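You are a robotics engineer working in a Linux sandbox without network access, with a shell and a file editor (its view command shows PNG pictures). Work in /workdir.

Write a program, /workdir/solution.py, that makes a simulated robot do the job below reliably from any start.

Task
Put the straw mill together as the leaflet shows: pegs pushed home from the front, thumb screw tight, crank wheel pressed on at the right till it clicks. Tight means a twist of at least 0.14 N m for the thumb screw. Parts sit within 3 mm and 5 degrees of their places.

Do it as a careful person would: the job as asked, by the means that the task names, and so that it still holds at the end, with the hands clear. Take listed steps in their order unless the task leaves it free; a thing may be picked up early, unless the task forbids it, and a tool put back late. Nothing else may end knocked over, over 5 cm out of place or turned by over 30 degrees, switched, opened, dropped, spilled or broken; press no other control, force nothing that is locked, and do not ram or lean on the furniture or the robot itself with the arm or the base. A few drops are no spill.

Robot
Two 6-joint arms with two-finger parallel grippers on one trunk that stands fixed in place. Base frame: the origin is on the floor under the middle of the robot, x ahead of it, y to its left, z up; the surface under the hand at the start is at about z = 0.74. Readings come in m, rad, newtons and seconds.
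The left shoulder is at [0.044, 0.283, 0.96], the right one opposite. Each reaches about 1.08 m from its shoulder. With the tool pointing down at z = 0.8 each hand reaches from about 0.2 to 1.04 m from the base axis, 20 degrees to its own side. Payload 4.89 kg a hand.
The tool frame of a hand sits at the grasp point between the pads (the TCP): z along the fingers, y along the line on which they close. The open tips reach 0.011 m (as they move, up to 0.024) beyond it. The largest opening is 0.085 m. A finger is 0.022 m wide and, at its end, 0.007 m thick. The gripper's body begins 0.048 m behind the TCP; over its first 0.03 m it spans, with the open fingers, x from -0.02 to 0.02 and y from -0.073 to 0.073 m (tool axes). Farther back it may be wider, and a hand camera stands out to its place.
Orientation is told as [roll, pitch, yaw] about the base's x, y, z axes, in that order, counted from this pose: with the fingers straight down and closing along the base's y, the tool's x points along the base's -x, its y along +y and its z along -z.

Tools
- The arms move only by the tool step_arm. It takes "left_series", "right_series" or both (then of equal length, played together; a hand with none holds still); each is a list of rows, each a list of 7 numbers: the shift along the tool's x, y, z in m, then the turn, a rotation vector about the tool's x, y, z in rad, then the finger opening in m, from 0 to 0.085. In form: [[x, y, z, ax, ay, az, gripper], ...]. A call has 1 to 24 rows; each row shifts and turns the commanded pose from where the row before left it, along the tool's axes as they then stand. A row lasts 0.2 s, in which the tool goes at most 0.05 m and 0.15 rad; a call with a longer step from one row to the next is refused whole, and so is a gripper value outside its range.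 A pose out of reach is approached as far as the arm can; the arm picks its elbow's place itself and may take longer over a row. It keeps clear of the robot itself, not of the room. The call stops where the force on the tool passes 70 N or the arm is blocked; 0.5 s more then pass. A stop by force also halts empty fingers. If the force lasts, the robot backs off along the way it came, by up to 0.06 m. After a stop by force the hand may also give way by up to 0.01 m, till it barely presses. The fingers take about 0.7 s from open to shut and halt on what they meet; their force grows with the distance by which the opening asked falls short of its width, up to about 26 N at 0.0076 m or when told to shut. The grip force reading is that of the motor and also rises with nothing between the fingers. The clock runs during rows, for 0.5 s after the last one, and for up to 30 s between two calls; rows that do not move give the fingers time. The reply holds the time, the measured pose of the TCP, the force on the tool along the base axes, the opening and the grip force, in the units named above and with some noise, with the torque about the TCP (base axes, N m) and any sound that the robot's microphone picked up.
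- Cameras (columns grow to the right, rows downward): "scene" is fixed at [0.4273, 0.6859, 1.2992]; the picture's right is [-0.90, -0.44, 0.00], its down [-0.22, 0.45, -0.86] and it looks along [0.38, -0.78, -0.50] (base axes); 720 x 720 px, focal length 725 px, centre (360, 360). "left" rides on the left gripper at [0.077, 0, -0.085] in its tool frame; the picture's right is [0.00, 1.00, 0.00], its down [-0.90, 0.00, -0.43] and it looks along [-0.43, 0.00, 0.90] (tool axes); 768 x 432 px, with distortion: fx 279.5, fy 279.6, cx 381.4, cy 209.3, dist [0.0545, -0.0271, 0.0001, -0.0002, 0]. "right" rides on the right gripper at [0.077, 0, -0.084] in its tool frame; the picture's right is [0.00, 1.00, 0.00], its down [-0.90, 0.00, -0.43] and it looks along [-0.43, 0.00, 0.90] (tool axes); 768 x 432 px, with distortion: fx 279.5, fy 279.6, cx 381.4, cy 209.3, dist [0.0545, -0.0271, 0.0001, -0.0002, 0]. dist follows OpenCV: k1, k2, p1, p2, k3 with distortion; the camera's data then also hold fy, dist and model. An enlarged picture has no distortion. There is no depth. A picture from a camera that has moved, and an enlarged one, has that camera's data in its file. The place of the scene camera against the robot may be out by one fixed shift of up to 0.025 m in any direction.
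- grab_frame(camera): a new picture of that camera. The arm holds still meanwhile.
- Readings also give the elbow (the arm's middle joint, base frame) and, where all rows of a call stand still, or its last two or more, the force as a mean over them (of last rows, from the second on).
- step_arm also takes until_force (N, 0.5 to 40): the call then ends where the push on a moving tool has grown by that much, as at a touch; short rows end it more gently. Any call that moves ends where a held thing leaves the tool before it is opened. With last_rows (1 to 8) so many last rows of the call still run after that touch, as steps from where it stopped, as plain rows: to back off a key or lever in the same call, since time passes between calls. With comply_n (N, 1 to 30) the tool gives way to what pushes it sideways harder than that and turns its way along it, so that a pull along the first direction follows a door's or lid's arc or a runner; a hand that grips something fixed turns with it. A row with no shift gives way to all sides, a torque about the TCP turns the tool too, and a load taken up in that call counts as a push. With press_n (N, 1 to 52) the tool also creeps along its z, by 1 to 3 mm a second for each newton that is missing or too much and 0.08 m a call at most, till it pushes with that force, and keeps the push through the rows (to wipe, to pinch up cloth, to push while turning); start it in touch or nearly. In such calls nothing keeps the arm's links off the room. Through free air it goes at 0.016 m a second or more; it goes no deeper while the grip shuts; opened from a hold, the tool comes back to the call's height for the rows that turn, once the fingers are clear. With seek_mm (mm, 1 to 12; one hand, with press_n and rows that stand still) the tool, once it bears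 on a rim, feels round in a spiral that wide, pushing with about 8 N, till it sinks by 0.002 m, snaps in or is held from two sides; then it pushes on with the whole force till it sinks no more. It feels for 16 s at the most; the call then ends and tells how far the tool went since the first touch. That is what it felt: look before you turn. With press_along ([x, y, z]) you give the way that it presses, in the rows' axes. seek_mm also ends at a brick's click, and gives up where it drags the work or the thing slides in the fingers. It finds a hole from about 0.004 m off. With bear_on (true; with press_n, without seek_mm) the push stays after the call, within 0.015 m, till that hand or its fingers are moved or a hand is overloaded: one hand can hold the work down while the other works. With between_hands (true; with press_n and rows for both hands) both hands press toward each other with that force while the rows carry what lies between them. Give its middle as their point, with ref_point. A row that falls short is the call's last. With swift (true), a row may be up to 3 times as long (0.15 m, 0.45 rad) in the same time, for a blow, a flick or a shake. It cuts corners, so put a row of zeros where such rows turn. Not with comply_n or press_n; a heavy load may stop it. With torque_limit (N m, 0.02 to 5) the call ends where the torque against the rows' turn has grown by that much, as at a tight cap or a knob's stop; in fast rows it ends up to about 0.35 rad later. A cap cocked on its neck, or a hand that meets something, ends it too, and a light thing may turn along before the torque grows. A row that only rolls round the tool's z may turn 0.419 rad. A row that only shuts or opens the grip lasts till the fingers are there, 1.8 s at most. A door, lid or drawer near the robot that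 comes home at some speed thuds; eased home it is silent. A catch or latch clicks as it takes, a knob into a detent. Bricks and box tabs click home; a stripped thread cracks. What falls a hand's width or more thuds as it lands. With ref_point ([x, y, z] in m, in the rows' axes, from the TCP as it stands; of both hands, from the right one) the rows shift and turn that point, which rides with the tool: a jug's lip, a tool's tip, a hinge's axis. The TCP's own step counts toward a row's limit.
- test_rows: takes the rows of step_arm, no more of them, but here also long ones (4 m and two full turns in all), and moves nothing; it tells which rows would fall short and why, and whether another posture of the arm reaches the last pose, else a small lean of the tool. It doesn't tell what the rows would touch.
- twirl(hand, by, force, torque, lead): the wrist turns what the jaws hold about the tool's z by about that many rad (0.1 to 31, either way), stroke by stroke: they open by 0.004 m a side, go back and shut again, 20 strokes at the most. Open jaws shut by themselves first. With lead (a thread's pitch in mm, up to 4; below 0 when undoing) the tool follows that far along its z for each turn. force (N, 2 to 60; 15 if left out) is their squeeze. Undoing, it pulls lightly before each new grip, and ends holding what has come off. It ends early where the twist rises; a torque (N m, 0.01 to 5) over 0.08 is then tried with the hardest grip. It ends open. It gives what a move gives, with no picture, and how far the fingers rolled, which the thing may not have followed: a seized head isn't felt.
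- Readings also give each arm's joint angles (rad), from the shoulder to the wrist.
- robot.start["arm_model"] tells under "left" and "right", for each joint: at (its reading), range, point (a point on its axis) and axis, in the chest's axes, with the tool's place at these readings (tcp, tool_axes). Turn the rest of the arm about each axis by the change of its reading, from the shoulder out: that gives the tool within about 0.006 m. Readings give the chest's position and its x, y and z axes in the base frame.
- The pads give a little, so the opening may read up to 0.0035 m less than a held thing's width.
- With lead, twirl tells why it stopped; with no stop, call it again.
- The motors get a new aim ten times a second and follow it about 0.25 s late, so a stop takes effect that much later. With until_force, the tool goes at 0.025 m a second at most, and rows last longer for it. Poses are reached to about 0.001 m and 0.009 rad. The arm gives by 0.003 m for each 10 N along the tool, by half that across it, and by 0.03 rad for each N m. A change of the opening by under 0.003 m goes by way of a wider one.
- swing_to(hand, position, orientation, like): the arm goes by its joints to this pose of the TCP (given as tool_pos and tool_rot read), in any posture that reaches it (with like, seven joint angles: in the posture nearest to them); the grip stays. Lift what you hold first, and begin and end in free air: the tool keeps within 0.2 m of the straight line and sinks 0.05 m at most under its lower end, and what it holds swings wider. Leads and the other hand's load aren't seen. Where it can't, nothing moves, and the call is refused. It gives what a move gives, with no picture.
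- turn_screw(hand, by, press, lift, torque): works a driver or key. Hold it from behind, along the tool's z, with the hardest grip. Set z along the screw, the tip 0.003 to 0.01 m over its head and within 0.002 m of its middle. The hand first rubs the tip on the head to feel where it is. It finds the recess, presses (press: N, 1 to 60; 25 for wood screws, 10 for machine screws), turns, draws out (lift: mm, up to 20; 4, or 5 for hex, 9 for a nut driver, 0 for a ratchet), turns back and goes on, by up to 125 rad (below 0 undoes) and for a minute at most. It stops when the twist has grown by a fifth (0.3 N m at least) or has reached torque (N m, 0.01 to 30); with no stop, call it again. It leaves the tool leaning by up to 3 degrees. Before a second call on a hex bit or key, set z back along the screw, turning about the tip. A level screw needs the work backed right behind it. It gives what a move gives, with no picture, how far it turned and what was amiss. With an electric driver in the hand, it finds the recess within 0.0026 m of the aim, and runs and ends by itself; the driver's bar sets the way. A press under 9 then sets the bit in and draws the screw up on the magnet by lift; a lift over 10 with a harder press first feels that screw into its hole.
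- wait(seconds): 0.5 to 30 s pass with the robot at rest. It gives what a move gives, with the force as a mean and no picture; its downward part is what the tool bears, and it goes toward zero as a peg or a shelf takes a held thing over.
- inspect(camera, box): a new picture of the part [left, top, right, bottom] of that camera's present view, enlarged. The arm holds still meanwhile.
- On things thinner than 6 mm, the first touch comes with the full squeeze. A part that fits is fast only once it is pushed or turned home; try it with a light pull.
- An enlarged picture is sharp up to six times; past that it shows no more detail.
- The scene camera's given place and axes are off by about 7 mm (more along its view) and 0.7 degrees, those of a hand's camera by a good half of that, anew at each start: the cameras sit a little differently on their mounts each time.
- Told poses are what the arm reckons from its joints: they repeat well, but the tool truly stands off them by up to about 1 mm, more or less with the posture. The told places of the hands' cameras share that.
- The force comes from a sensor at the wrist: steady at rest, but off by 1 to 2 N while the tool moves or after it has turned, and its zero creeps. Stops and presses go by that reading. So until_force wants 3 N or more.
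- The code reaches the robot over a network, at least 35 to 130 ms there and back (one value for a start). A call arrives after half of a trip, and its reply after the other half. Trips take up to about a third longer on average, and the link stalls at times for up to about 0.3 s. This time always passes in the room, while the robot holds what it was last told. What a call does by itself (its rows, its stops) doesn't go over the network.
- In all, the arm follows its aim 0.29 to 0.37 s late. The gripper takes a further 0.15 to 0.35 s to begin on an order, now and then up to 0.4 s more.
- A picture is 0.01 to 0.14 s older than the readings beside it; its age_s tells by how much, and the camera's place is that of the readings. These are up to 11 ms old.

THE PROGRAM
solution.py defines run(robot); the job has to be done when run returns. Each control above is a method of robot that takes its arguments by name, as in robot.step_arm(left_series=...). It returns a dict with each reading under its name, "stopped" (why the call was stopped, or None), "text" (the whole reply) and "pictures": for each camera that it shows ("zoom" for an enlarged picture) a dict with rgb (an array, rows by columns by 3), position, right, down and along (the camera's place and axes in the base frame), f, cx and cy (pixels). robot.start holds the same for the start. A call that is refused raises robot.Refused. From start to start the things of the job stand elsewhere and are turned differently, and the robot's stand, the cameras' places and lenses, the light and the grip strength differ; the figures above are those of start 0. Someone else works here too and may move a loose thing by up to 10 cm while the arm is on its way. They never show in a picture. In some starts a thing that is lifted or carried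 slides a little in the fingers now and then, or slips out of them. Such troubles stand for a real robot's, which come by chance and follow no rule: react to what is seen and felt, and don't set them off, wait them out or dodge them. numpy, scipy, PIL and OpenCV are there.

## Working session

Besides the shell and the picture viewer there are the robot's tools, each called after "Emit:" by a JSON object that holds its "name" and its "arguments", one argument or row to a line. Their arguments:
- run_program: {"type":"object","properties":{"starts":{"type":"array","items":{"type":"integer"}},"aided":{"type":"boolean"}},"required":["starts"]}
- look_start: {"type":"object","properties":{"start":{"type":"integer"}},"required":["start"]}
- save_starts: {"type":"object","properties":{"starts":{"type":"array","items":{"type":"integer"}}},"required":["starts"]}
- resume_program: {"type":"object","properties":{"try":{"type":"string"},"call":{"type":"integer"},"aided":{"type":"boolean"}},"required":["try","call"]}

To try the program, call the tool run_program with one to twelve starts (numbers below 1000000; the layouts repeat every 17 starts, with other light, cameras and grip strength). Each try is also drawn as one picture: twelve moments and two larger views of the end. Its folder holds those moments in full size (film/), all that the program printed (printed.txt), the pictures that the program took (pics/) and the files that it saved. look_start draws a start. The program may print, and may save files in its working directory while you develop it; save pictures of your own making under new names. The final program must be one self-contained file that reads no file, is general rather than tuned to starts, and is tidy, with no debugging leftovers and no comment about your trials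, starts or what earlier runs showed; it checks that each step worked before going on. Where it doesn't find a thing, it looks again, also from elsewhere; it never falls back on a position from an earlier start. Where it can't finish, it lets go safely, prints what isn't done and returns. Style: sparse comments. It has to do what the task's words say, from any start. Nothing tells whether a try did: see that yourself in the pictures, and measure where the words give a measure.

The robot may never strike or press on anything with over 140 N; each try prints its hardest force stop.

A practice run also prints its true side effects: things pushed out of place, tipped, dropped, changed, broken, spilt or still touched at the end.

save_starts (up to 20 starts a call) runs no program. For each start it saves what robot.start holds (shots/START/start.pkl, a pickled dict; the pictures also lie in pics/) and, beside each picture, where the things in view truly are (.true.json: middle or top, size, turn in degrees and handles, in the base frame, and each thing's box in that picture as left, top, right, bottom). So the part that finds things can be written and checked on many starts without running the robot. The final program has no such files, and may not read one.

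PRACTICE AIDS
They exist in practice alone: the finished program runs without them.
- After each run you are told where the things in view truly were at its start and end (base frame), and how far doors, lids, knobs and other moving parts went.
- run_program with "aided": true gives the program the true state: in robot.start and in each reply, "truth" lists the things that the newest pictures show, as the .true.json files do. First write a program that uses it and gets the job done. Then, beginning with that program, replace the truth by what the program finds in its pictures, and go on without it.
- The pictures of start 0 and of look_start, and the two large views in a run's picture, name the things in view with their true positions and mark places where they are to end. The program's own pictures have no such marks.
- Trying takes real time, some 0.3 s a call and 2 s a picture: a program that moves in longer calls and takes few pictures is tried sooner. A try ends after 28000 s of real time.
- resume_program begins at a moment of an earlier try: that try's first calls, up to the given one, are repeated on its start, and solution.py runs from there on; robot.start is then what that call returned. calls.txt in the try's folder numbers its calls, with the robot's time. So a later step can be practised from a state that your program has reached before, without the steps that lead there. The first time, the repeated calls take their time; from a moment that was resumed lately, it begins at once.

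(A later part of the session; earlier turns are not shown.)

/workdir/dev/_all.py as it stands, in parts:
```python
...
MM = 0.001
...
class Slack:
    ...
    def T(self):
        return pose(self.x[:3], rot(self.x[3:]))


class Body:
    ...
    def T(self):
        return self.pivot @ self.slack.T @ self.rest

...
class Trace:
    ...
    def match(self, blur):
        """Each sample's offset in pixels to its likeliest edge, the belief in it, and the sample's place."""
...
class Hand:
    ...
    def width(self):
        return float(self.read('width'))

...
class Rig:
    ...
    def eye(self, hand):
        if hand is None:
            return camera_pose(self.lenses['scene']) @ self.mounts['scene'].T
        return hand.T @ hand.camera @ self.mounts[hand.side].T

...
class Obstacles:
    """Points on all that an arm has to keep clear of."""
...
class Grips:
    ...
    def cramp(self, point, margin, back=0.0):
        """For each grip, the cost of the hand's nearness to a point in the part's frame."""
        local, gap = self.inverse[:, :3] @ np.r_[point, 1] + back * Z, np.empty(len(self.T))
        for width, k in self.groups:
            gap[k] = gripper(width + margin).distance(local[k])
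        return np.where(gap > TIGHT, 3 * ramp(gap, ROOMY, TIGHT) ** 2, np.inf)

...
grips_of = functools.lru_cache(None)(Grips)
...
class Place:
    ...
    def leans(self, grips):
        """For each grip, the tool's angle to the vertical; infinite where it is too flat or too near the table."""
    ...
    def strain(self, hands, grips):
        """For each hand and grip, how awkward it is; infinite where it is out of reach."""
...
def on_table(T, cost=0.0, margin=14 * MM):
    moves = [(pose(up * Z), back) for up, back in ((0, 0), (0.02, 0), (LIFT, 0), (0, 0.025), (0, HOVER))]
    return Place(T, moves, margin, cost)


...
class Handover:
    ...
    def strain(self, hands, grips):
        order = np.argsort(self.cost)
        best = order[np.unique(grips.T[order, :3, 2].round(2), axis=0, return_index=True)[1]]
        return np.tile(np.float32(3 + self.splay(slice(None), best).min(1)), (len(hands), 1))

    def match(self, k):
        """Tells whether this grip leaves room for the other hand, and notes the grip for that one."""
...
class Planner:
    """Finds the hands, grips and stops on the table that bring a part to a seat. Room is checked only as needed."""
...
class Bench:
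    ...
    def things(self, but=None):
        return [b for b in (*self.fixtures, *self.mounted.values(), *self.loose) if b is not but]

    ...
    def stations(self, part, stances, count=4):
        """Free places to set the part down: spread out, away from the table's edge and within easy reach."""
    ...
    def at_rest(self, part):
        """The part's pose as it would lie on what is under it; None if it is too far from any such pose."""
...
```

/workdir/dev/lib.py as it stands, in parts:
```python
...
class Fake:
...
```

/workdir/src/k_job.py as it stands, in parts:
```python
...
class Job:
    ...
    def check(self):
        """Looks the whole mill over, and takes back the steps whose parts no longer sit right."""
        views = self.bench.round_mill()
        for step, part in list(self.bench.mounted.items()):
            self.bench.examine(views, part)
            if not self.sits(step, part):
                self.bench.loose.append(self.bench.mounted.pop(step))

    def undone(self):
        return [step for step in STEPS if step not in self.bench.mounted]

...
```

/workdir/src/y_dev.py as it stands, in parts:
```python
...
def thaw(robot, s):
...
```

View /workdir/runs/026_start121/film.png

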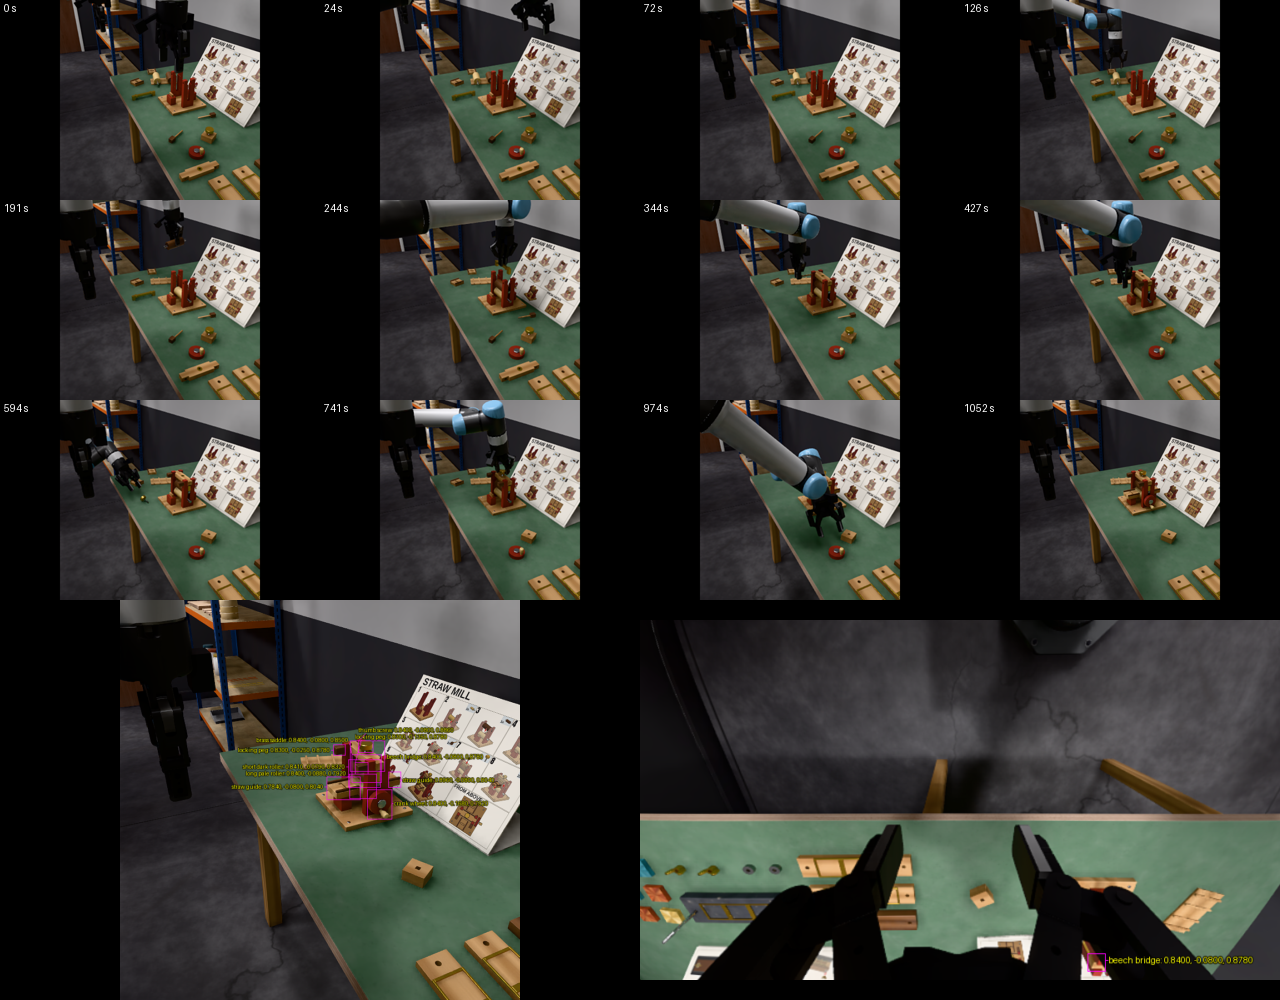

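```bash
cd /workdir && cat > dev/pegroll.py <<'E'
import re,sys,glob
for d in sorted(glob.glob(f'/workdir/runs/{sys.argv[1]}_*')):
    clock={}
    for l in open(d+'/calls.txt'):
        m=re.match(r'\s*(\d+)\D+?([\d.]+) s',l)
        if m: clock[int(m[1])]=float(m[2])
    out={'L':[],'R':[]}
    for l in open(d+'/log.txt'):
        m=re.match(r'\[(\d+)\]\s+examine peg [\d.]+ \d+ \[(.*?)\] \[(.*?)\]',l)
        if m:
            p=[float(v) for v in m[2].split()]; a=[float(v) for v in m[3].split()]
            out['L' if p[0]<0 else 'R'].append(f'{clock.get(int(m[1]),int(m[1])):.0f}:{a[1]:.1f}')
    print(d[-8:],' | '.join(k+' '+' '.join(v) for k,v in out.items()))
E
head -3 runs/026_start116/calls.txt; python dev/pegroll.py 026; python dev/pegroll.py 024
```

```text
1 2.1 s step_arm
2 4.7 s step_arm
3 4.7 s inspect
start116 L 336:0.2 825:1.2 889:0.0 | R 376:-0.5 825:-14.0 843:-0.0 855:0.1 889:-0.3
start117 L 340:-0.3 818:-13.9 837:0.4 850:1.7 903:0.5 | R 379:2.4 818:11.9 856:0.7 869:0.8 903:-0.7
start118 L 344:-0.5 926:2.8 992:0.0 | R 391:-1.0 926:-13.8 945:1.1 958:-0.2 992:0.3
start119 L 340:-0.5 951:15.0 970:0.2 983:-0.0 1037:0.3 | R 376:-0.7 951:14.8 989:0.7 1002:-0.9 1037:-0.9
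start120 L 350:-0.4 860:0.4 948:-0.2 | R 386:-0.0 860:14.3 878:0.8 894:14.3 900:0.7 913:0.1 948:-0.5
start121 L 354:-1.1 1042:0.3 | R 425:-1.0 1042:-0.9
start122 L 354:0.0 844:14.3 862:0.5 875:0.9 908:-0.3 | R 420:1.1 844:1.1 908:-0.1
start123 L 473:-0.6 1038:-3.2 1056:-0.1 1071:1.0 1105:0.1 | R 513:0.2 1038:0.4 1105:-0.1
start108 L 359:-0.2 896:-14.2 915:0.3 928:-0.2 982:-0.6 | R 404:0.5 896:-15.3 934:0.7 947:1.4 982:-0.9
start109 L 360:-0.3 918:-1.9 983:-0.1 | R 399:-12.6 404:-1.3 417:-0.1 918:14.3 935:0.2 948:0.8 983:0.5
start110 L 558:-0.7 1376:-13.3 1395:-0.7 1408:0.1 1460:0.5 | R 601:-0.3 1376:13.8 1413:1.0 1426:-0.5 1460:0.2
start111 L 333:-1.0 | R 379:0.0
start112 L 358:0.0 798:-14.7 815:0.2 827:-2.3 879:-0.0 | R 398:-1.4 798:-13.7 833:-0.4 845:-1.0 879:0.2
start113 L 380:-0.5 1036:15.0 1056:-0.6 1069:0.7 1124:0.5 | R 421:-0.2 1036:-14.9 1075:1.4 1089:-0.3 1124:-0.7
start114 L 421:-0.3 1034:14.8 1052:-0.9 1064:0.6 1116:0.1 | R 457:0.6 1034:-15.1 1070:0.2 1082:0.4 1116:0.2
start115 L 450:-0.4 988:-0.0 1053:0.0 | R 492:-0.1 988:14.5 1006:-0.3 1019:-1.3 1053:0.2
```

Emit:
{"name": "run_program", "arguments": {
  "starts": [124,125,126,127,128,129,130,131]
}}

```text
start 124: the program ran to its end; ended at 1046 s after 442 calls; force stops 0; side effects: none; picture: runs/027_start124/film.png
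truly, at the start (base frame, m): long pale roller middle [0.824, 0.12, 0.765], turned 89.0 degrees; short dark roller middle [0.904, 0.12, 0.765], turned 79.0 degrees; brass saddle middle [0.704, 0.134, 0.753], turned 27.0 degrees; beech bridge middle [0.93, -0.424, 0.749], turned 115.0 degrees; locking peg middle [0.835, -0.288, 0.749], turned 52.0 degrees; straw guide middle [1.01, 0.108, 0.75], turned -71.0 degrees; locking peg middle [0.698, -0.34, 0.749], turned -96.0 degrees; straw guide middle [0.682, 0.232, 0.75], turned 129.0 degrees; thumb screw middle [0.817, -0.417, 0.762], turned 45.0 degrees; crank wheel middle [0.712, -0.408, 0.76], turned -118.0 degrees; screw block middle [0.82, -0.449, 0.752], turned -111.0 degrees; beaded caul middle [0.71, -0.705, 0.747], turned -90.0 degrees; beaded caul middle [0.802, -0.705, 0.747], turned -90.0 degrees
truly, at the end (base frame, m): long pale roller middle [0.84, -0.138, 0.792], turned -180.0 degrees; short dark roller middle [0.84, -0.129, 0.832], turned 0.0 degrees; brass saddle middle [0.84, -0.13, 0.85], turned -90.0 degrees; beech bridge middle [0.84, -0.13, 0.878], turned -90.0 degrees; locking peg middle [0.83, -0.185, 0.878], turned -90.0 degrees; straw guide middle [0.784, -0.131, 0.804], turned -90.0 degrees; locking peg middle [0.83, -0.075, 0.878], turned -90.0 degrees; straw guide middle [0.896, -0.13, 0.804], turned 90.0 degrees; thumb screw middle [0.84, -0.13, 0.886], turned -53.0 degrees; crank wheel middle [0.84, -0.218, 0.792], turned 2.0 degrees
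saddle: the saddle slipped out of the fingers
right peg: the peg is not where it was

start 125: the program ran to its end; ended at 1027 s after 454 calls; force stops 0; side effects: none; picture: runs/027_start125/film.png
truly, at the start (base frame, m): long pale roller middle [0.836, 0.151, 0.765], turned 79.0 degrees; short dark roller middle [0.916, 0.137, 0.765], turned 69.0 degrees; brass saddle middle [0.727, -0.028, 0.753], turned 105.0 degrees; beech bridge middle [1.06, -0.437, 0.749], turned -122.0 degrees; locking peg middle [0.726, -0.215, 0.749], turned 79.0 degrees; straw guide middle [1.05, 0.108, 0.75], turned -74.0 degrees; locking peg middle [0.749, -0.341, 0.749], turned -106.0 degrees; straw guide middle [0.71, 0.176, 0.75], turned 25.0 degrees; thumb screw middle [0.894, -0.409, 0.766], turned -176.0 degrees; crank wheel middle [0.769, -0.435, 0.76], turned -20.0 degrees; screw block middle [0.894, -0.409, 0.752], turned -86.0 degrees; beaded caul middle [0.76, -0.705, 0.747], turned -90.0 degrees
truly, at the end (base frame, m): long pale roller middle [0.89, -0.138, 0.792], turned 180.0 degrees; short dark roller middle [0.889, -0.129, 0.832], turned 0.0 degrees; brass saddle middle [0.89, -0.13, 0.85], turned -90.0 degrees; beech bridge middle [0.89, -0.131, 0.878], turned -90.0 degrees; locking peg middle [0.88, -0.185, 0.878], turned -90.0 degrees; straw guide middle [0.834, -0.131, 0.804], turned -90.0 degrees; locking peg middle [0.88, -0.075, 0.878], turned -90.0 degrees; straw guide middle [0.946, -0.13, 0.804], turned -90.0 degrees; thumb screw middle [0.89, -0.131, 0.886], turned 67.0 degrees; crank wheel middle [0.89, -0.218, 0.792], turned 1.0 degrees
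thumb screw: the screw slipped out of the fingers

start 126: the program ran to its end; ended at 975 s after 416 calls; force stops 0; side effects: none; picture: runs/027_start126/film.png
truly, at the start (base frame, m): long pale roller middle [0.845, 0.181, 0.765], turned 115.0 degrees; short dark roller middle [0.918, 0.215, 0.765], turned 105.0 degrees; brass saddle middle [0.688, 0.106, 0.753], turned -144.0 degrees; beech bridge middle [0.655, -0.258, 0.749], turned -72.0 degrees; locking peg middle [0.846, -0.238, 0.749], turned -67.0 degrees; straw guide middle [0.814, 0.316, 0.75], turned 106.0 degrees; locking peg middle [0.859, -0.299, 0.749], turned -81.0 degrees; straw guide middle [0.965, 0.057, 0.75], turned 13.0 degrees; thumb screw middle [0.853, -0.375, 0.762], turned 138.0 degrees; crank wheel middle [0.755, -0.367, 0.76], turned -94.0 degrees
truly, at the end (base frame, m): long pale roller middle [0.84, -0.088, 0.792], turned 0.0 degrees; short dark roller middle [0.841, -0.079, 0.831], turned 0.0 degrees; brass saddle middle [0.84, -0.08, 0.85], turned -90.0 degrees; beech bridge middle [0.84, -0.08, 0.878], turned 90.0 degrees; locking peg middle [0.83, -0.135, 0.878], turned -90.0 degrees; straw guide middle [0.896, -0.081, 0.804], turned -90.0 degrees; locking peg middle [0.83, -0.025, 0.878], turned -89.0 degrees; straw guide middle [0.784, -0.081, 0.804], turned 90.0 degrees; thumb screw middle [0.84, -0.08, 0.886], turned 57.0 degrees; crank wheel middle [0.84, -0.168, 0.792], turned 4.0 degrees
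saddle: the fingers did not close on the saddle as they should

start 127: the program ran to its end; ended at 1227 s after 531 calls; force stops 0; side effects: none; picture: runs/027_start127/film.png
truly, at the start (base frame, m): long pale roller middle [0.78, 0.192, 0.765], turned 64.0 degrees; short dark roller middle [0.853, 0.158, 0.765], turned 55.0 degrees; brass saddle middle [0.739, 0.008, 0.753], turned 103.0 degrees; beech bridge middle [0.957, -0.228, 0.749], turned 102.0 degrees; locking peg middle [0.715, -0.104, 0.749], turned 72.0 degrees; straw guide middle [0.76, 0.337, 0.75], turned -140.0 degrees; locking peg middle [0.839, -0.172, 0.749], turned -105.0 degrees; straw guide middle [0.954, 0.27, 0.75], turned 98.0 degrees; thumb screw middle [0.9, -0.382, 0.762], turned -136.0 degrees; crank wheel middle [0.808, -0.351, 0.76], turned -66.0 degrees; roller rest middle [0.819, 0.179, 0.745], turned -121.0 degrees
truly, at the end (base frame, m): long pale roller middle [0.89, -0.038, 0.792], turned 0.0 degrees; short dark roller middle [0.891, -0.029, 0.832], turned 0.0 degrees; brass saddle middle [0.89, -0.03, 0.85], turned -90.0 degrees; beech bridge middle [0.89, -0.03, 0.878], turned -90.0 degrees; locking peg middle [0.88, -0.085, 0.878], turned -90.0 degrees; straw guide middle [0.946, -0.03, 0.804], turned 90.0 degrees; locking peg middle [0.88, 0.024, 0.878], turned -90.0 degrees; straw guide middle [0.834, -0.03, 0.804], turned 90.0 degrees; thumb screw middle [0.89, -0.03, 0.886], turned 171.0 degrees; crank wheel middle [0.89, -0.118, 0.792], turned 1.0 degrees
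bridge: the fingers did not close on the bridge as they should
back guide: the back guide does not go in

start 128: the program ran to its end; ended at 919 s after 416 calls; force stops 0; side effects: none; picture: runs/027_start128/film.png
truly, at the start (base frame, m): long pale roller middle [0.526, 0.131, 0.765], turned -171.0 degrees; short dark roller middle [0.511, 0.21, 0.765], turned 180.0 degrees; brass saddle middle [0.667, 0.291, 0.753], turned -179.0 degrees; beech bridge middle [0.927, 0.274, 0.749], turned -19.0 degrees; locking peg middle [0.857, 0.173, 0.749], turned -16.0 degrees; straw guide middle [0.615, 0.018, 0.75], turned -146.0 degrees; locking peg middle [0.789, 0.017, 0.749], turned 176.0 degrees; straw guide middle [0.492, 0.035, 0.75], turned 107.0 degrees; thumb screw middle [0.966, 0.19, 0.762], turned -88.0 degrees; crank wheel middle [0.924, 0.019, 0.76], turned 36.0 degrees; straw mill leaflet middle [0.858, 0.498, 0.873], turned -6.0 degrees; roller rest middle [0.514, 0.17, 0.745], turned 4.0 degrees
truly, at the end (base frame, m): long pale roller middle [0.738, 0.19, 0.792], turned 90.0 degrees; short dark roller middle [0.729, 0.19, 0.832], turned -90.0 degrees; brass saddle middle [0.729, 0.19, 0.85], turned 180.0 degrees; beech bridge middle [0.73, 0.19, 0.878], turned 0.0 degrees; locking peg middle [0.785, 0.18, 0.878], turned 0.0 degrees; straw guide middle [0.73, 0.246, 0.804], turned -180.0 degrees; locking peg middle [0.675, 0.18, 0.878], turned 0.0 degrees; straw guide middle [0.73, 0.134, 0.804], turned -180.0 degrees; thumb screw middle [0.73, 0.19, 0.886], turned -105.0 degrees; crank wheel middle [0.818, 0.19, 0.792], turned 90.0 degrees; roller rest middle [0.514, 0.17, 0.745], turned 4.0 degrees; straw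 mill leaflet middle [0.858, 0.498, 0.873], turned -6.0 degrees

start 129: the program ran to its end; ended at 1163 s after 499 calls; force stops 0; side effects: none; picture: runs/027_start129/film.png
truly, at the start (base frame, m): long pale roller middle [0.765, 0.111, 0.765], turned 122.0 degrees; short dark roller middle [0.832, 0.155, 0.765], turned 112.0 degrees; brass saddle middle [0.672, -0.04, 0.753], turned -34.0 degrees; beech bridge middle [0.957, -0.281, 0.749], turned -106.0 degrees; locking peg middle [0.666, -0.131, 0.749], turned 62.0 degrees; straw guide middle [0.808, 0.271, 0.75], turned -92.0 degrees; locking peg middle [0.859, -0.241, 0.749], turned -96.0 degrees; straw guide middle [0.65, 0.183, 0.75], turned 63.0 degrees; thumb screw middle [0.884, -0.4, 0.762], turned -46.0 degrees; crank wheel middle [0.679, -0.338, 0.76], turned -121.0 degrees; screw block middle [0.909, -0.419, 0.752], turned -109.0 degrees; beaded caul middle [0.71, -0.655, 0.747], turned -90.0 degrees; roller rest middle [0.796, 0.137, 0.745], turned -63.0 degrees; beaded caul middle [0.802, -0.655, 0.747], turned -90.0 degrees
truly, at the end (base frame, m): long pale roller middle [0.84, -0.088, 0.792], turned 0.0 degrees; short dark roller middle [0.84, -0.079, 0.832], turned -1.0 degrees; brass saddle middle [0.84, -0.08, 0.85], turned 90.0 degrees; beech bridge middle [0.84, -0.081, 0.878], turned -90.0 degrees; locking peg middle [0.83, -0.026, 0.878], turned -90.0 degrees; straw guide middle [0.784, -0.08, 0.804], turned -90.0 degrees; locking peg middle [0.83, -0.135, 0.878], turned -90.0 degrees; straw guide middle [0.896, -0.081, 0.804], turned -90.0 degrees; thumb screw middle [0.84, -0.081, 0.886], turned -142.0 degrees; crank wheel middle [0.84,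 -0.168, 0.792], turned 2.0 degrees
bridge: the fingers met something on the way to the bridge
back guide: the back guide does not go in

start 130: the program ran to its end; ended at 492 s after 209 calls; force stops 0; side effects: none; picture: runs/027_start130/film.png
truly, at the start (base frame, m): long pale roller middle [0.814, 0.238, 0.765], turned 97.0 degrees; short dark roller middle [0.893, 0.249, 0.765], turned 87.0 degrees; brass saddle middle [0.913, 0.076, 0.753], turned 167.0 degrees; beech bridge middle [0.934, -0.394, 0.749], turned -154.0 degrees; locking peg middle [0.891, -0.15, 0.749], turned -95.0 degrees; straw guide middle [0.706, 0.066, 0.75], turned -114.0 degrees; locking peg middle [0.746, -0.2, 0.749], turned -93.0 degrees; straw guide middle [0.871, 0.379, 0.75], turned -11.0 degrees; thumb screw middle [0.899, -0.265, 0.766], turned -179.0 degrees; crank wheel middle [0.763, -0.292, 0.76], turned -99.0 degrees; screw block middle [0.899, -0.265, 0.752], turned -89.0 degrees; beaded caul middle [0.76, -0.605, 0.747], turned -90.0 degrees
truly, at the end (base frame, m): long pale roller middle [0.89, -0.04, 0.792], turned 0.0 degrees; short dark roller middle [0.89, -0.03, 0.831], turned 0.0 degrees; brass saddle middle [1.031, 0.232, 0.753], turned 156.0 degrees; beech bridge middle [0.934, -0.394, 0.749], turned -154.0 degrees; locking peg middle [0.891, -0.15, 0.749], turned -95.0 degrees; straw guide middle [0.706, 0.066, 0.75], turned -114.0 degrees; locking peg middle [0.746, -0.2, 0.749], turned -93.0 degrees; straw guide middle [0.871, 0.379, 0.75], turned -11.0 degrees; thumb screw middle [0.899, -0.265, 0.766], turned -179.0 degrees; crank wheel middle [0.763, -0.292, 0.76], turned -99.0 degrees
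saddle: the saddle slipped out of the fingers
saddle: no way was found to bring the saddle to its place
saddle: no way was found to bring the saddle to its place
saddle: no way was found to bring the saddle to its place
saddle: no way was found to bring the saddle to its place
saddle: no way was found to bring the saddle to its place
the saddle could not be put in

start 131: the program ran to its end; ended at 901 s after 390 calls; force stops 0; side effects: none; picture: runs/027_start131/film.png
truly, at the start (base frame, m): long pale roller middle [0.744, 0.239, 0.765], turned 81.0 degrees; short dark roller middle [0.824, 0.228, 0.765], turned 71.0 degrees; brass saddle middle [0.686, 0.114, 0.753], turned -11.0 degrees; beech bridge middle [0.951, -0.26, 0.749], turned 109.0 degrees; locking peg middle [0.682, -0.083, 0.749], turned 142.0 degrees; straw guide middle [0.647, 0.211, 0.75], turned -95.0 degrees; locking peg middle [0.789, -0.184, 0.749], turned -63.0 degrees; straw guide middle [1.004, 0.305, 0.75], turned 152.0 degrees; thumb screw middle [0.704, -0.271, 0.762], turned -122.0 degrees; crank wheel middle [0.712, -0.377, 0.76], turned -119.0 degrees; roller rest middle [0.785, 0.238, 0.745], turned -105.0 degrees; screw block middle [0.82, -0.35, 0.752], turned -90.0 degrees
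truly, at the end (base frame, m): long pale roller middle [0.84, -0.038, 0.792], turned 0.0 degrees; short dark roller middle [0.84, -0.03, 0.832], turned 0.0 degrees; brass saddle middle [0.84, -0.03, 0.85], turned 90.0 degrees; beech bridge middle [0.84, -0.03, 0.878], turned -90.0 degrees; locking peg middle [0.83, 0.024, 0.878], turned -90.0 degrees; straw guide middle [0.896, -0.031, 0.804], turned -90.0 degrees; locking peg middle [0.83, -0.086, 0.878], turned -90.0 degrees; straw guide middle [0.784, -0.03, 0.804], turned 90.0 degrees; thumb screw middle [0.84, -0.03, 0.886], turned 138.0 degrees; crank wheel middle [0.84, -0.118, 0.792], turned 1.0 degrees; beaded caul middle [0.71, -0.605, 0.747], turned -90.0 degrees
```

```bash
cd /workdir; grep -n "" runs/027_start130/log.txt | sed -n '30,75p' | cut -c1-200
```

```text
30:[82]   sight dark roller (0.89 255) (0.87 256) [ 0.1 -0.   0.2] [ 0.1 -0.9  0.6] mill (0.96 713) (0.95 456) [-0.8  0.3  0.5]
31:[83]   aim [ 0.2 -0.  -1.4]
32:[84]   entered 4.09 [ 0.4 -0.5 -1.4]
33:[86]   in [-0.3 -0.3 -0.7] [0.1 1.1 0.8] True 
34:[90]   examine dark roller 0.99 294 [-0.1  0.4 91.4] [-0.3 -0.1 -0.2]
35:[90] plan saddle left 12.33 [1049.4  270.3  740. ] None [28.5 -4.2 38.6] 15.60 10.00
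36:[93]   refit saddle (0.99 320) level [-0.7 -0.2  0.3  0.7  4.1  0.4]
37:[96]   closed 12.80 24.90 [1.1 2.1 1.8] [-1.   0.9 -0.6]
38:[99] SETBACK the saddle slipped out of the fingers
39:[117]   refit guide (0.98 1133) level [ 0.3  0.7 -1.2 -0.3 -1.8 -0.1]
40:[117]   top 432.22 196.59
41:[117]   refit peg (0.99 618) level [ 0.3  0.6 -0.6  0.1 -8.2  3.4]
42:[117]   refit guide (0.94 1035) level [-0.4 -0.2  0.5  3.2  4.4 -7.6]
43:[117]   top 350.32 200.95
44:[117]   refit wheel (0.96 677) level [  0.3   0.7  -1.4  -1.1  -4.9 -16.9]
45:[117]   refit peg (0.98 1005) level [  0.1   0.5  -0.7  -0.2 -16.2  -3.6]
46:[117]   refit bridge (0.93 1524) level [ 0.5  0.3 -0.3 -7.2  1.1 -1.5]
47:[117]   top 499.48 424.64
48:[117]   refit screw (0.86 854) level [ -0.    0.1   3.1  -0.    4.1 -36. ]
49:[117]   refit saddle (0.03 1261) FREE [ -0.4  -2.2  -0.1  15.8 -16.4  91.6]
50:[136] found saddle 1.2788506 [1030.5  233.   751.7] False 179.68
51:[136] search 0 []
52:[136] SETBACK no way was found to bring the saddle to its place
53:[154]   refit guide (0.98 1128) level [-0.   0.1 -1.1  3.5 -1.   1. ]
54:[154]   top 423.65 183.04
55:[154]   refit peg (0.99 608) level [-0.1  0.1 -0.9 -0.4 -7.1 -1.2]
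56:[154]   refit guide (0.94 1035) level [0.  0.3 0.2 2.5 1.3 0.7]
57:[154]   top 349.25 205.91
58:[154]   refit wheel (0.95 676) level [ 0.   0.1 -1.6 -1.5 -3.1 -0.9]
59:[154]   refit peg (0.98 996) level [ -0.1  -0.   -0.6  -0.1 -19.1  -2.5]
60:[154]   refit bridge (0.93 1504) level [-0.1  0.1 -0.1 -9.6  0.3 -3. ]
61:[154]   top 500.85 429.64
62:[154]   refit screw (0.85 836) level [  0.1   0.    3.1  -0.2  -1.4 -58.4]
63:[154]   refit saddle (0.93 1348) level [ 0.3  0.2 -1.2  1.6  1.6  1. ]
64:[154] search 0 []
65:[154] SETBACK no way was found to bring the saddle to its place
66:[172]   refit guide (0.98 1142) level [ 0.1 -0.1 -1.   2.8 -1.5 -0.8]
67:[172]   top 434.16 186.67
68:[172]   refit peg (0.99 613) level [ 0.  -0.  -0.7 -0.4 -7.8 -0. ]
69:[172]   refit guide (0.94 1035) level [-0.1 -0.5  1.   2.8  3.7 -0.2]
70:[172]   top 348.09 206.52
71:[172]   refit wheel (0.95 677) level [ 0.  -0.  -1.6 -0.9 -3.8  7.9]
72:[172]   refit peg (0.98 993) level [  0.1  -0.1  -0.7  -0.5 -17.7   1. ]
73:[172]   refit bridge (0.93 1511) level [ 0.1 -0.1 -0.5 -6.6 -2.3  1.8]
74:[172]   top 501.10 435.20
75:[172]   refit screw (0.85 841) level [-0.1 -0.   3.   0.6  0.7 83.3]
```

View /workdir/runs/027_start130/film.png

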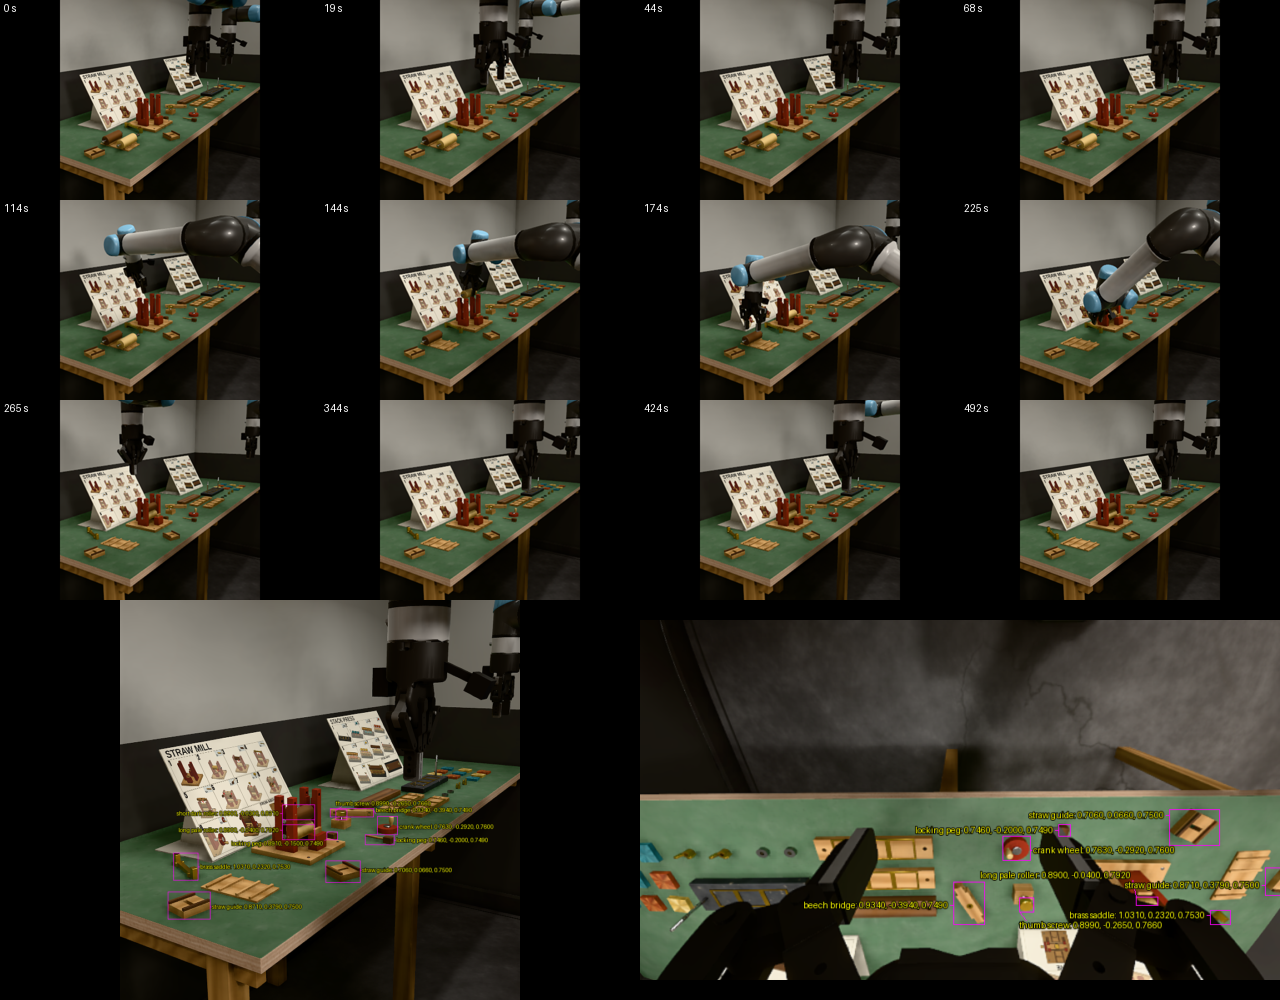

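```bash
cd /workdir/dev && cat p5.py; ls ../runs/027_start130/ck*; export OMP_NUM_THREADS=1; cat > p6.py <<'E'
from lib import *
import lib
S=pickle.load(open(sys.argv[1],'rb')); job=thaw(Fake(None),S); b=job.bench
st=job.undone()[0]; part=[p for p in b.loose if p.kind==st.kind][0]
level=b.at_rest(part); T=part.T if level is None else level; print(st.name,level is not None,T.round(3))
g=grips_of(part.kind); obs=Obstacles(b.things(part),b.clutter)
for m in (14,7):
  pl=on_table(T,0,m*MM); print('leans',np.isfinite(pl.leans(g)).sum(),'of',len(g.T))
  P=Planner(job.rig.hands,part,[pl],[],obs)
  print('reach',np.isfinite(P.strain[0]).sum(1))
  for h in (0,1):
    for k in np.argsort(P.strain[0,h]+P.hold):
        if np.isfinite(P.strain[0,h,k]+P.hold[k]+P.cramp[0,0,k]): P.check(0,h,k)
  c=P.strain[0]+P.hold+P.cramp[0]
  print('free',np.isfinite(c).sum(1))
  for h in (0,1):
    for k in np.argsort(c[h])[:6]:
        if np.isfinite(c[h,k]): print(h,c[h,k],g.width[k],g.skew[k],(g.T[k][:3,3]*1000),g.T[k][:3,2],(T@g.T[k])[:3,2])
print([p.T[:2,3] for p in b.stations(part,[np.eye(4)],6)[::12]])
E
python p6.py $(ls ../runs/027_start130/ck* | tail -1)
```

```text
from lib import *
import lib
lib.note=lambda *a:None
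rng=np.random.default_rng(int(sys.argv[2]))
for i,st in enumerate(STEPS):
  if st.name not in sys.argv[3].split(','): continue
  for n,S in enumerate(STANCES[st.kind][1:]):
    job=thaw(Fake(None),pickle.load(open(sys.argv[1],'rb'))); b=job.bench; M=b.mill.T
    for s in STEPS[:i]:
        b.loose.remove([q for q in b.loose if q.kind==s.kind][0]); b.mounted[s]=Body(s.kind,M@(pose(-.0077*Z) if s.kind=='screw' else np.eye(4))@s.goals[0])
    parts=[q for q in b.loose if q.kind==st.kind]; part=parts[0]
    for q in parts[1:]: b.loose.remove(q); b.fixtures.append(q)
    part.loosen(pose(np.r_[part.middle[:2],TABLE],rot(Z*rng.uniform(0,6.3)))@S,0,0)
    t=time.time(); txt=''
    try:
        for k in range(5):
            part,leg=job.choose(st); p=part.T@leg.grip
            txt+=f" {leg.hand.side[0]}{leg.cost:.1f} {np.degrees(np.arccos(-p[2,2]*.99999)):.0f} w{leg.width*1000:.0f}{'k'*bool(leg.skew)}"
            if isinstance(leg.target,Handover):
                g=leg.hand; g.grip=leg.grip; l2=leg.target.next_leg(leg,job.rig.other(g))
                T=leg.target.meeting(g,l2,[p.T[:3,3] for p in b.stations(part,[np.eye(4)],3)[::12]],Obstacles(b.things(part),b.clutter))
                txt+=f" HO {(leg.grip[:3,3]*1000).round()} {(l2.grip[:3,3]*1000).round()} w{l2.width*1000:.0f} phi{np.degrees(np.arccos(leg.grip[:3,2]@l2.grip[:3,2])):.0f} {None if T is None else T[:3,3]}"; break
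            part.loosen(leg.target.T,0,0)
            if leg.target.seat: break
    except Setback: txt+=' ----'
    print(st.name,n+1,txt,f'{time.time()-t:.0f}s',flush=True)
../runs/027_start130/ck044.pkl
../runs/027_start130/ck066.pkl
../runs/027_start130/ck090.pkl
../runs/027_start130/ck099.pkl
../runs/027_start130/ck136.pkl
../runs/027_start130/ck154.pkl
../runs/027_start130/ck172.pkl
../runs/027_start130/ck190.pkl
../runs/027_start130/ck208.pkl
saddle True [[-0.91  0.41  0.    1.03]
 [ 0.41  0.91  0.    0.23]
 [ 0.    0.   -1.    0.77]
 [ 0.    0.    0.    1.  ]]
leans 72 of 6872
reach [0 0]
free [0 0]
leans 72 of 6872
reach [0 0]
free [0 0]
[array([1.05, 0.27]), array([0.73, 0.35]), array([1.19, 0.27]), array([ 1.11, -0.37]), array([ 1.09, -0.51]), array([ 1.23, -0.43])]
```

```bash
cd /workdir && for d in runs/0{18,20,21,23,24,26,27}_*; do awk -v d=$(basename $d) '/SETBACK/{s=$0} /found/{if(s){print d, s, "=>", $0; s=""}} /search/{if(s){print d,s,"=> refit"; s=""}}' $d/log.txt; done | cut -c1-190; ls dev/cks
```

```text
018_start1 [269] SETBACK the guide slipped out of the fingers => [286] found guide 1.42 [680.3  59.6 750.1]
018_start1 [295] SETBACK the fingers did not close on the guide as they should => refit
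018_start1 [321] SETBACK the fingers did not close on the guide as they should => refit
018_start1 [347] SETBACK the fingers did not close on the guide as they should => refit
018_start1 [377] SETBACK the fingers did not close on the guide as they should => refit
018_start1 [403] SETBACK the fingers did not close on the guide as they should => refit
018_start1 [429] SETBACK the fingers did not close on the guide as they should => refit
018_start1 [455] SETBACK the fingers did not close on the guide as they should => refit
018_start1 [481] SETBACK the fingers did not close on the guide as they should => refit
018_start1 [507] SETBACK the fingers did not close on the guide as they should => refit
018_start1 [533] SETBACK the fingers did not close on the guide as they should => refit
018_start10 [263] SETBACK the fingers did not close on the guide as they should => refit
018_start10 [374] SETBACK the peg slipped out of the fingers => refit
018_start10 [428] SETBACK no peg is seen => refit
018_start10 [482] SETBACK no peg is seen => refit
018_start10 [536] SETBACK no peg is seen => refit
018_start10 [572] SETBACK no way was found to bring the left peg to its place => [572] SETBACK no way was found to bring the left peg to its place
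018_start10 [608] SETBACK no way was found to bring the left peg to its place => [608] SETBACK no way was found to bring the left peg to its place
018_start10 [644] SETBACK no way was found to bring the left peg to its place => [644] SETBACK no way was found to bring the left peg to its place
018_start10 [680] SETBACK no way was found to bring the left peg to its place => [680] SETBACK no way was found to bring the left peg to its place
018_start10 [716] SETBACK no way was found to bring the left peg to its place => [716] SETBACK no way was found to bring the left peg to its place
018_start10 [770] SETBACK no peg is seen => refit
018_start10 [824] SETBACK no peg is seen => refit
018_start10 [860] SETBACK no way was found to bring the left peg to its place => [860] SETBACK no way was found to bring the left peg to its place
018_start10 [900] SETBACK the peg is not where it was => refit
018_start10 [935] SETBACK no way was found to bring the left peg to its place => [935] SETBACK no way was found to bring the left peg to its place
018_start12 [345] SETBACK the peg slipped out of the fingers => refit
018_start12 [398] SETBACK no peg is seen => refit
018_start12 [434] SETBACK no way was found to bring the left peg to its place => [434] SETBACK no way was found to bring the left peg to its place
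018_start12 [488] SETBACK no peg is seen => refit
018_start12 [524] SETBACK no way was found to bring the left peg to its place => [524] SETBACK no way was found to bring the left peg to its place
018_start12 [560] SETBACK no way was found to bring the left peg to its place => [560] SETBACK no way was found to bring the left peg to its place
018_start12 [614] SETBACK no peg is seen => refit
018_start12 [668] SETBACK no peg is seen => refit
018_start12 [722] SETBACK no peg is seen => refit
018_start12 [762] SETBACK the peg is not where it was => refit
018_start12 [815] SETBACK no peg is seen => refit
018_start12 [869] SETBACK no peg is seen => refit
018_start12 [905] SETBACK no way was found to bring the left peg to its place => [905] SETBACK no way was found to bring the left peg to its place
018_start13 [102] SETBACK the fingers did not close on the saddle as they should => [119] found saddle 1.35 [709.2 189.2 753.8]
018_start13 [149] SETBACK the right arm was stopped on its way: stopped in row 1 (right hand): the held thing left the tool; the commanded pose is now the measured one => [166] found bridge 
018_start13 [319] SETBACK the guide slipped out of the fingers => [336] found guide 1.42 [987.    4.2 753. ]
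018_start13 [344] SETBACK the guide slipped out of the fingers => [362] found guide 1.42 [763.2 223.1 752.3]
018_start13 [384] SETBACK the fingers did not close on the guide as they should => refit
018_start13 [410] SETBACK the fingers did not close on the guide as they should => refit
018_start13 [431] SETBACK the guide is not where it was => [448] found guide 1.44 [666.3  58.9 752.9]
018_start13 [457] SETBACK the fingers did not close on the guide as they should => refit
018_start13 [483] SETBACK the fingers did not close on the guide as they should => refit
018_start13 [504] SETBACK the guide is not where it was => [521] found guide 1.44 [657.6  59.2 752.7]
018_start13 [530] SETBACK the fingers did not close on the guide as they should => refit
018_start13 [551] SETBACK the guide is not where it was => [568] found guide 1.44 [649.3  59.3 752.2]
018_start13 [577] SETBACK the fingers did not close on the guide as they should => refit
018_start7 [272] SETBACK the fingers did not close on the guide as they should => refit
018_start7 [301] SETBACK the fingers did not close on the guide as they should => refit
018_start7 [327] SETBACK the fingers did not close on the guide as they should => refit
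018_start7 [353] SETBACK the fingers did not close on the guide as they should => refit
018_start7 [379] SETBACK the fingers did not close on the guide as they should => refit
018_start7 [405] SETBACK the fingers did not close on the guide as they should => refit
018_start7 [434] SETBACK the fingers did not close on the guide as they should => refit
018_start7 [460] SETBACK the fingers did not close on the guide as they should => refit
018_start7 [486] SETBACK the fingers did not close on the guide as they should => refit
018_start7 [512] SETBACK the fingers did not close on the guide as they should => refit
018_start8 [289] SETBACK the right arm was stopped on its way: stopped in row 2 (right hand): the held thing left the tool; the commanded pose is now the measured one => [306] found screw 1.
018_start8 [498] SETBACK the peg slipped out of the fingers => refit
018_start8 [542] SETBACK the peg slipped out of the fingers => refit
018_start8 [595] SETBACK no peg is seen => refit
018_start8 [649] SETBACK no peg is seen => refit
018_start8 [703] SETBACK no peg is seen => refit
018_start8 [757] SETBACK no peg is seen => refit
018_start8 [811] SETBACK no peg is seen => refit
018_start8 [865] SETBACK no peg is seen => refit
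018_start8 [919] SETBACK no peg is seen => refit
018_start8 [973] SETBACK no peg is seen => refit
018_start8 [1027] SETBACK no peg is seen => refit
018_start8 [1081] SETBACK no peg is seen => refit
018_start8 [1135] SETBACK no peg is seen => refit
020_start14 [380] SETBACK no way was found to bring the dark roller to its place => [380] SETBACK no way was found to bring the dark roller to its place
020_start14 [431] SETBACK no way was found to bring the dark roller to its place => [431] SETBACK no way was found to bring the dark roller to its place
020_start19 [545] SETBACK no way was found to bring the dark roller to its place => [545] SETBACK no way was found to bring the dark roller to its place
020_start19 [596] SETBACK no way was found to bring the dark roller to its place => [596] SETBACK no way was found to bring the dark roller to its place
020_start21 [102] SETBACK the saddle slipped out of the fingers => [119] found saddle 0.94 [806.7 108.9 748.8]
020_start21 [119] SETBACK no way was found to bring the saddle to its place => [119] SETBACK no way was found to bring the saddle to its place
020_start21 [137] SETBACK no way was found to bring the saddle to its place => [137] SETBACK no way was found to bring the saddle to its place
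020_start21 [155] SETBACK no way was found to bring the saddle to its place => [155] SETBACK no way was found to bring the saddle to its place
020_start21 [173] SETBACK no way was found to bring the saddle to its place => [173] SETBACK no way was found to bring the saddle to its place
020_start21 [191] SETBACK no way was found to bring the saddle to its place => [191] SETBACK no way was found to bring the saddle to its place
020_start21 [209] SETBACK no way was found to bring the saddle to its place => [209] SETBACK no way was found to bring the saddle to its place
020_start21 [227] SETBACK no way was found to bring the saddle to its place => [227] SETBACK no way was found to bring the saddle to its place
020_start21 [245] SETBACK no way was found to bring the saddle to its place => [245] SETBACK no way was found to bring the saddle to its place
020_start23 [154] SETBACK the bridge does not go in => refit
020_start33 [469] SETBACK no way was found to bring the dark roller to its place => [469] SETBACK no way was found to bring the dark roller to its place
020_start33 [534] SETBACK no way was found to bring the dark roller to its place => [534] SETBACK no way was found to bring the dark roller to its place
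021_start21 [138] SETBACK the fingers did not close on the saddle as they should => refit
021_start21 [222] SETBACK dropped for the test => [239] found bridge 1.28 [765.7 -75.3 747.5]
021_start21 [314] SETBACK dropped for the test => [331] found screw 1.26 [ 942.1 -502.4  760.7]
023_start100 [261] SETBACK the guide slipped out of the fingers => [297] found guide 1.39 [766.6  69.9 749.8] False
023_start101 [164] SETBACK the fingers did not close on the peg as they should => [200] found peg 1.39 [ 689.2 -154.7  749.2] False
023_start103 [100] SETBACK the saddle slipped out of the fingers => [137] found saddle 1.41 [970.9 300.2 754.1] False
023_start103 [315] SETBACK the guide is not where it was => [352] found guide 1.38 [774.1 244.  751. ] False
023_start103 [413] SETBACK the guide slipped out of the fingers => [449] found guide 1.32 [ 717.5 -161.9  752.5] False
023_start106 [144] SETBACK the fingers did not close on the peg as they should => [180] found peg 1.41 [ 717.4 -281.2  749.2] False
023_start106 [381] SETBACK the guide slipped out of the fingers => [418] found guide 1.36 [775.9 234.7 749.7] False
024_start110 [101] SETBACK the saddle slipped out of the fingers => [137] found saddle 1.40 [718.4   2.4 751.9] False 179.32
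024_start110 [404] SETBACK the guide slipped out of the fingers => [440] found guide 1.40 [ 729.5 -190.5  750. ] False 0.59
024_start110 [494] SETBACK the wheel slipped out of the fingers => [530] found wheel 1.42 [ 808.  -347.2  760.5] True 0.64
024_start111 [294] SETBACK no way was found to bring the crank wheel to its place => [294] SETBACK no way was found to bring the crank wheel to its place
024_start111 [311] SETBACK no way was found to bring the crank wheel to its place => [311] SETBACK no way was found to bring the crank wheel to its place
024_start111 [329] SETBACK no way was found to bring the crank wheel to its place => [329] SETBACK no way was found to bring the crank wheel to its place
024_start111 [347] SETBACK no way was found to bring the crank wheel to its place => [347] SETBACK no way was found to bring the crank wheel to its place
024_start111 [365] SETBACK no way was found to bring the crank wheel to its place => [365] SETBACK no way was found to bring the crank wheel to its place
024_start111 [383] SETBACK no way was found to bring the crank wheel to its place => [383] SETBACK no way was found to bring the crank wheel to its place
024_start111 [401] SETBACK no way was found to bring the crank wheel to its place => [401] SETBACK no way was found to bring the crank wheel to its place
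024_start111 [419] SETBACK no way was found to bring the crank wheel to its place => [419] SETBACK no way was found to bring the crank wheel to its place
024_start111 [437] SETBACK no way was found to bring the crank wheel to its place => [437] SETBACK no way was found to bring the crank wheel to its place
024_start114 [57] SETBACK the pale roller has shifted too far in the fingers => refit
024_start114 [224] SETBACK the fingers did not close on the screw as they should => [260] found screw 1.17 [ 752.2 -310.9  750.7] False 70.66
024_start115 [142] SETBACK the peg slipped out of the fingers => [178] found peg 1.38 [ 727.7 -178.5  748.7] True 0.89
024_start115 [351] SETBACK the guide is not seen in the fingers => refit
026_start121 [207] SETBACK the screw slipped out of the fingers => [243] found screw 1.1658198 [ 756.7 -260.1  760.9] False 179.20
026_start123 [102] SETBACK the saddle slipped out of the fingers => [138] found saddle 1.309882 [798.4  94.8 751.7] False 1.54
027_start124 [98] SETBACK the saddle slipped out of the fingers => [135] found saddle 1.21 [702.  134.6 752.6] False 0.97
027_start124 [205] SETBACK the peg is not where it was => [241] found peg 1.23 [ 779.7 -268.4  748.8] True 1.07
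027_start125 [192] SETBACK the screw slipped out of the fingers => [228] found screw 0.9488551 [ 899.5 -414.8  764.4] True 28.25
027_start126 [100] SETBACK the fingers did not close on the saddle as they should => [136] found saddle 1.18 [692.5 192.4 751.3] False 0.72
027_start127 [122] SETBACK the fingers did not close on the bridge as they should => [158] found bridge 1.2786473 [ 990.9 -290.4  748.6] False 0.80
027_start127 [403] SETBACK the back guide does not go in => refit
027_start129 [122] SETBACK the fingers met something on the way to the bridge => [158] found bridge 1.2780052 [ 977.6 -328.7  748.7] True 0.67
027_start129 [337] SETBACK the back guide does not go in => refit
027_start130 [99] SETBACK the saddle slipped out of the fingers => [136] found saddle 1.2788506 [1030.5  233.   751.7] False 179.68
027_start130 [136] SETBACK no way was found to bring the saddle to its place => [136] SETBACK no way was found to bring the saddle to its place
027_start130 [154] SETBACK no way was found to bring the saddle to its place => [154] SETBACK no way was found to bring the saddle to its place
027_start130 [172] SETBACK no way was found to bring the saddle to its place => [172] SETBACK no way was found to bring the saddle to its place
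027_start130 [190] SETBACK no way was found to bring the saddle to its place => [190] SETBACK no way was found to bring the saddle to its place
027_start130 [208] SETBACK no way was found to bring the saddle to its place => [208] SETBACK no way was found to bring the saddle to its place
1.pkl
11.pkl
16.pkl
2.pkl
4.pkl
6.pkl
8.pkl
9.pkl
9w.pkl
```

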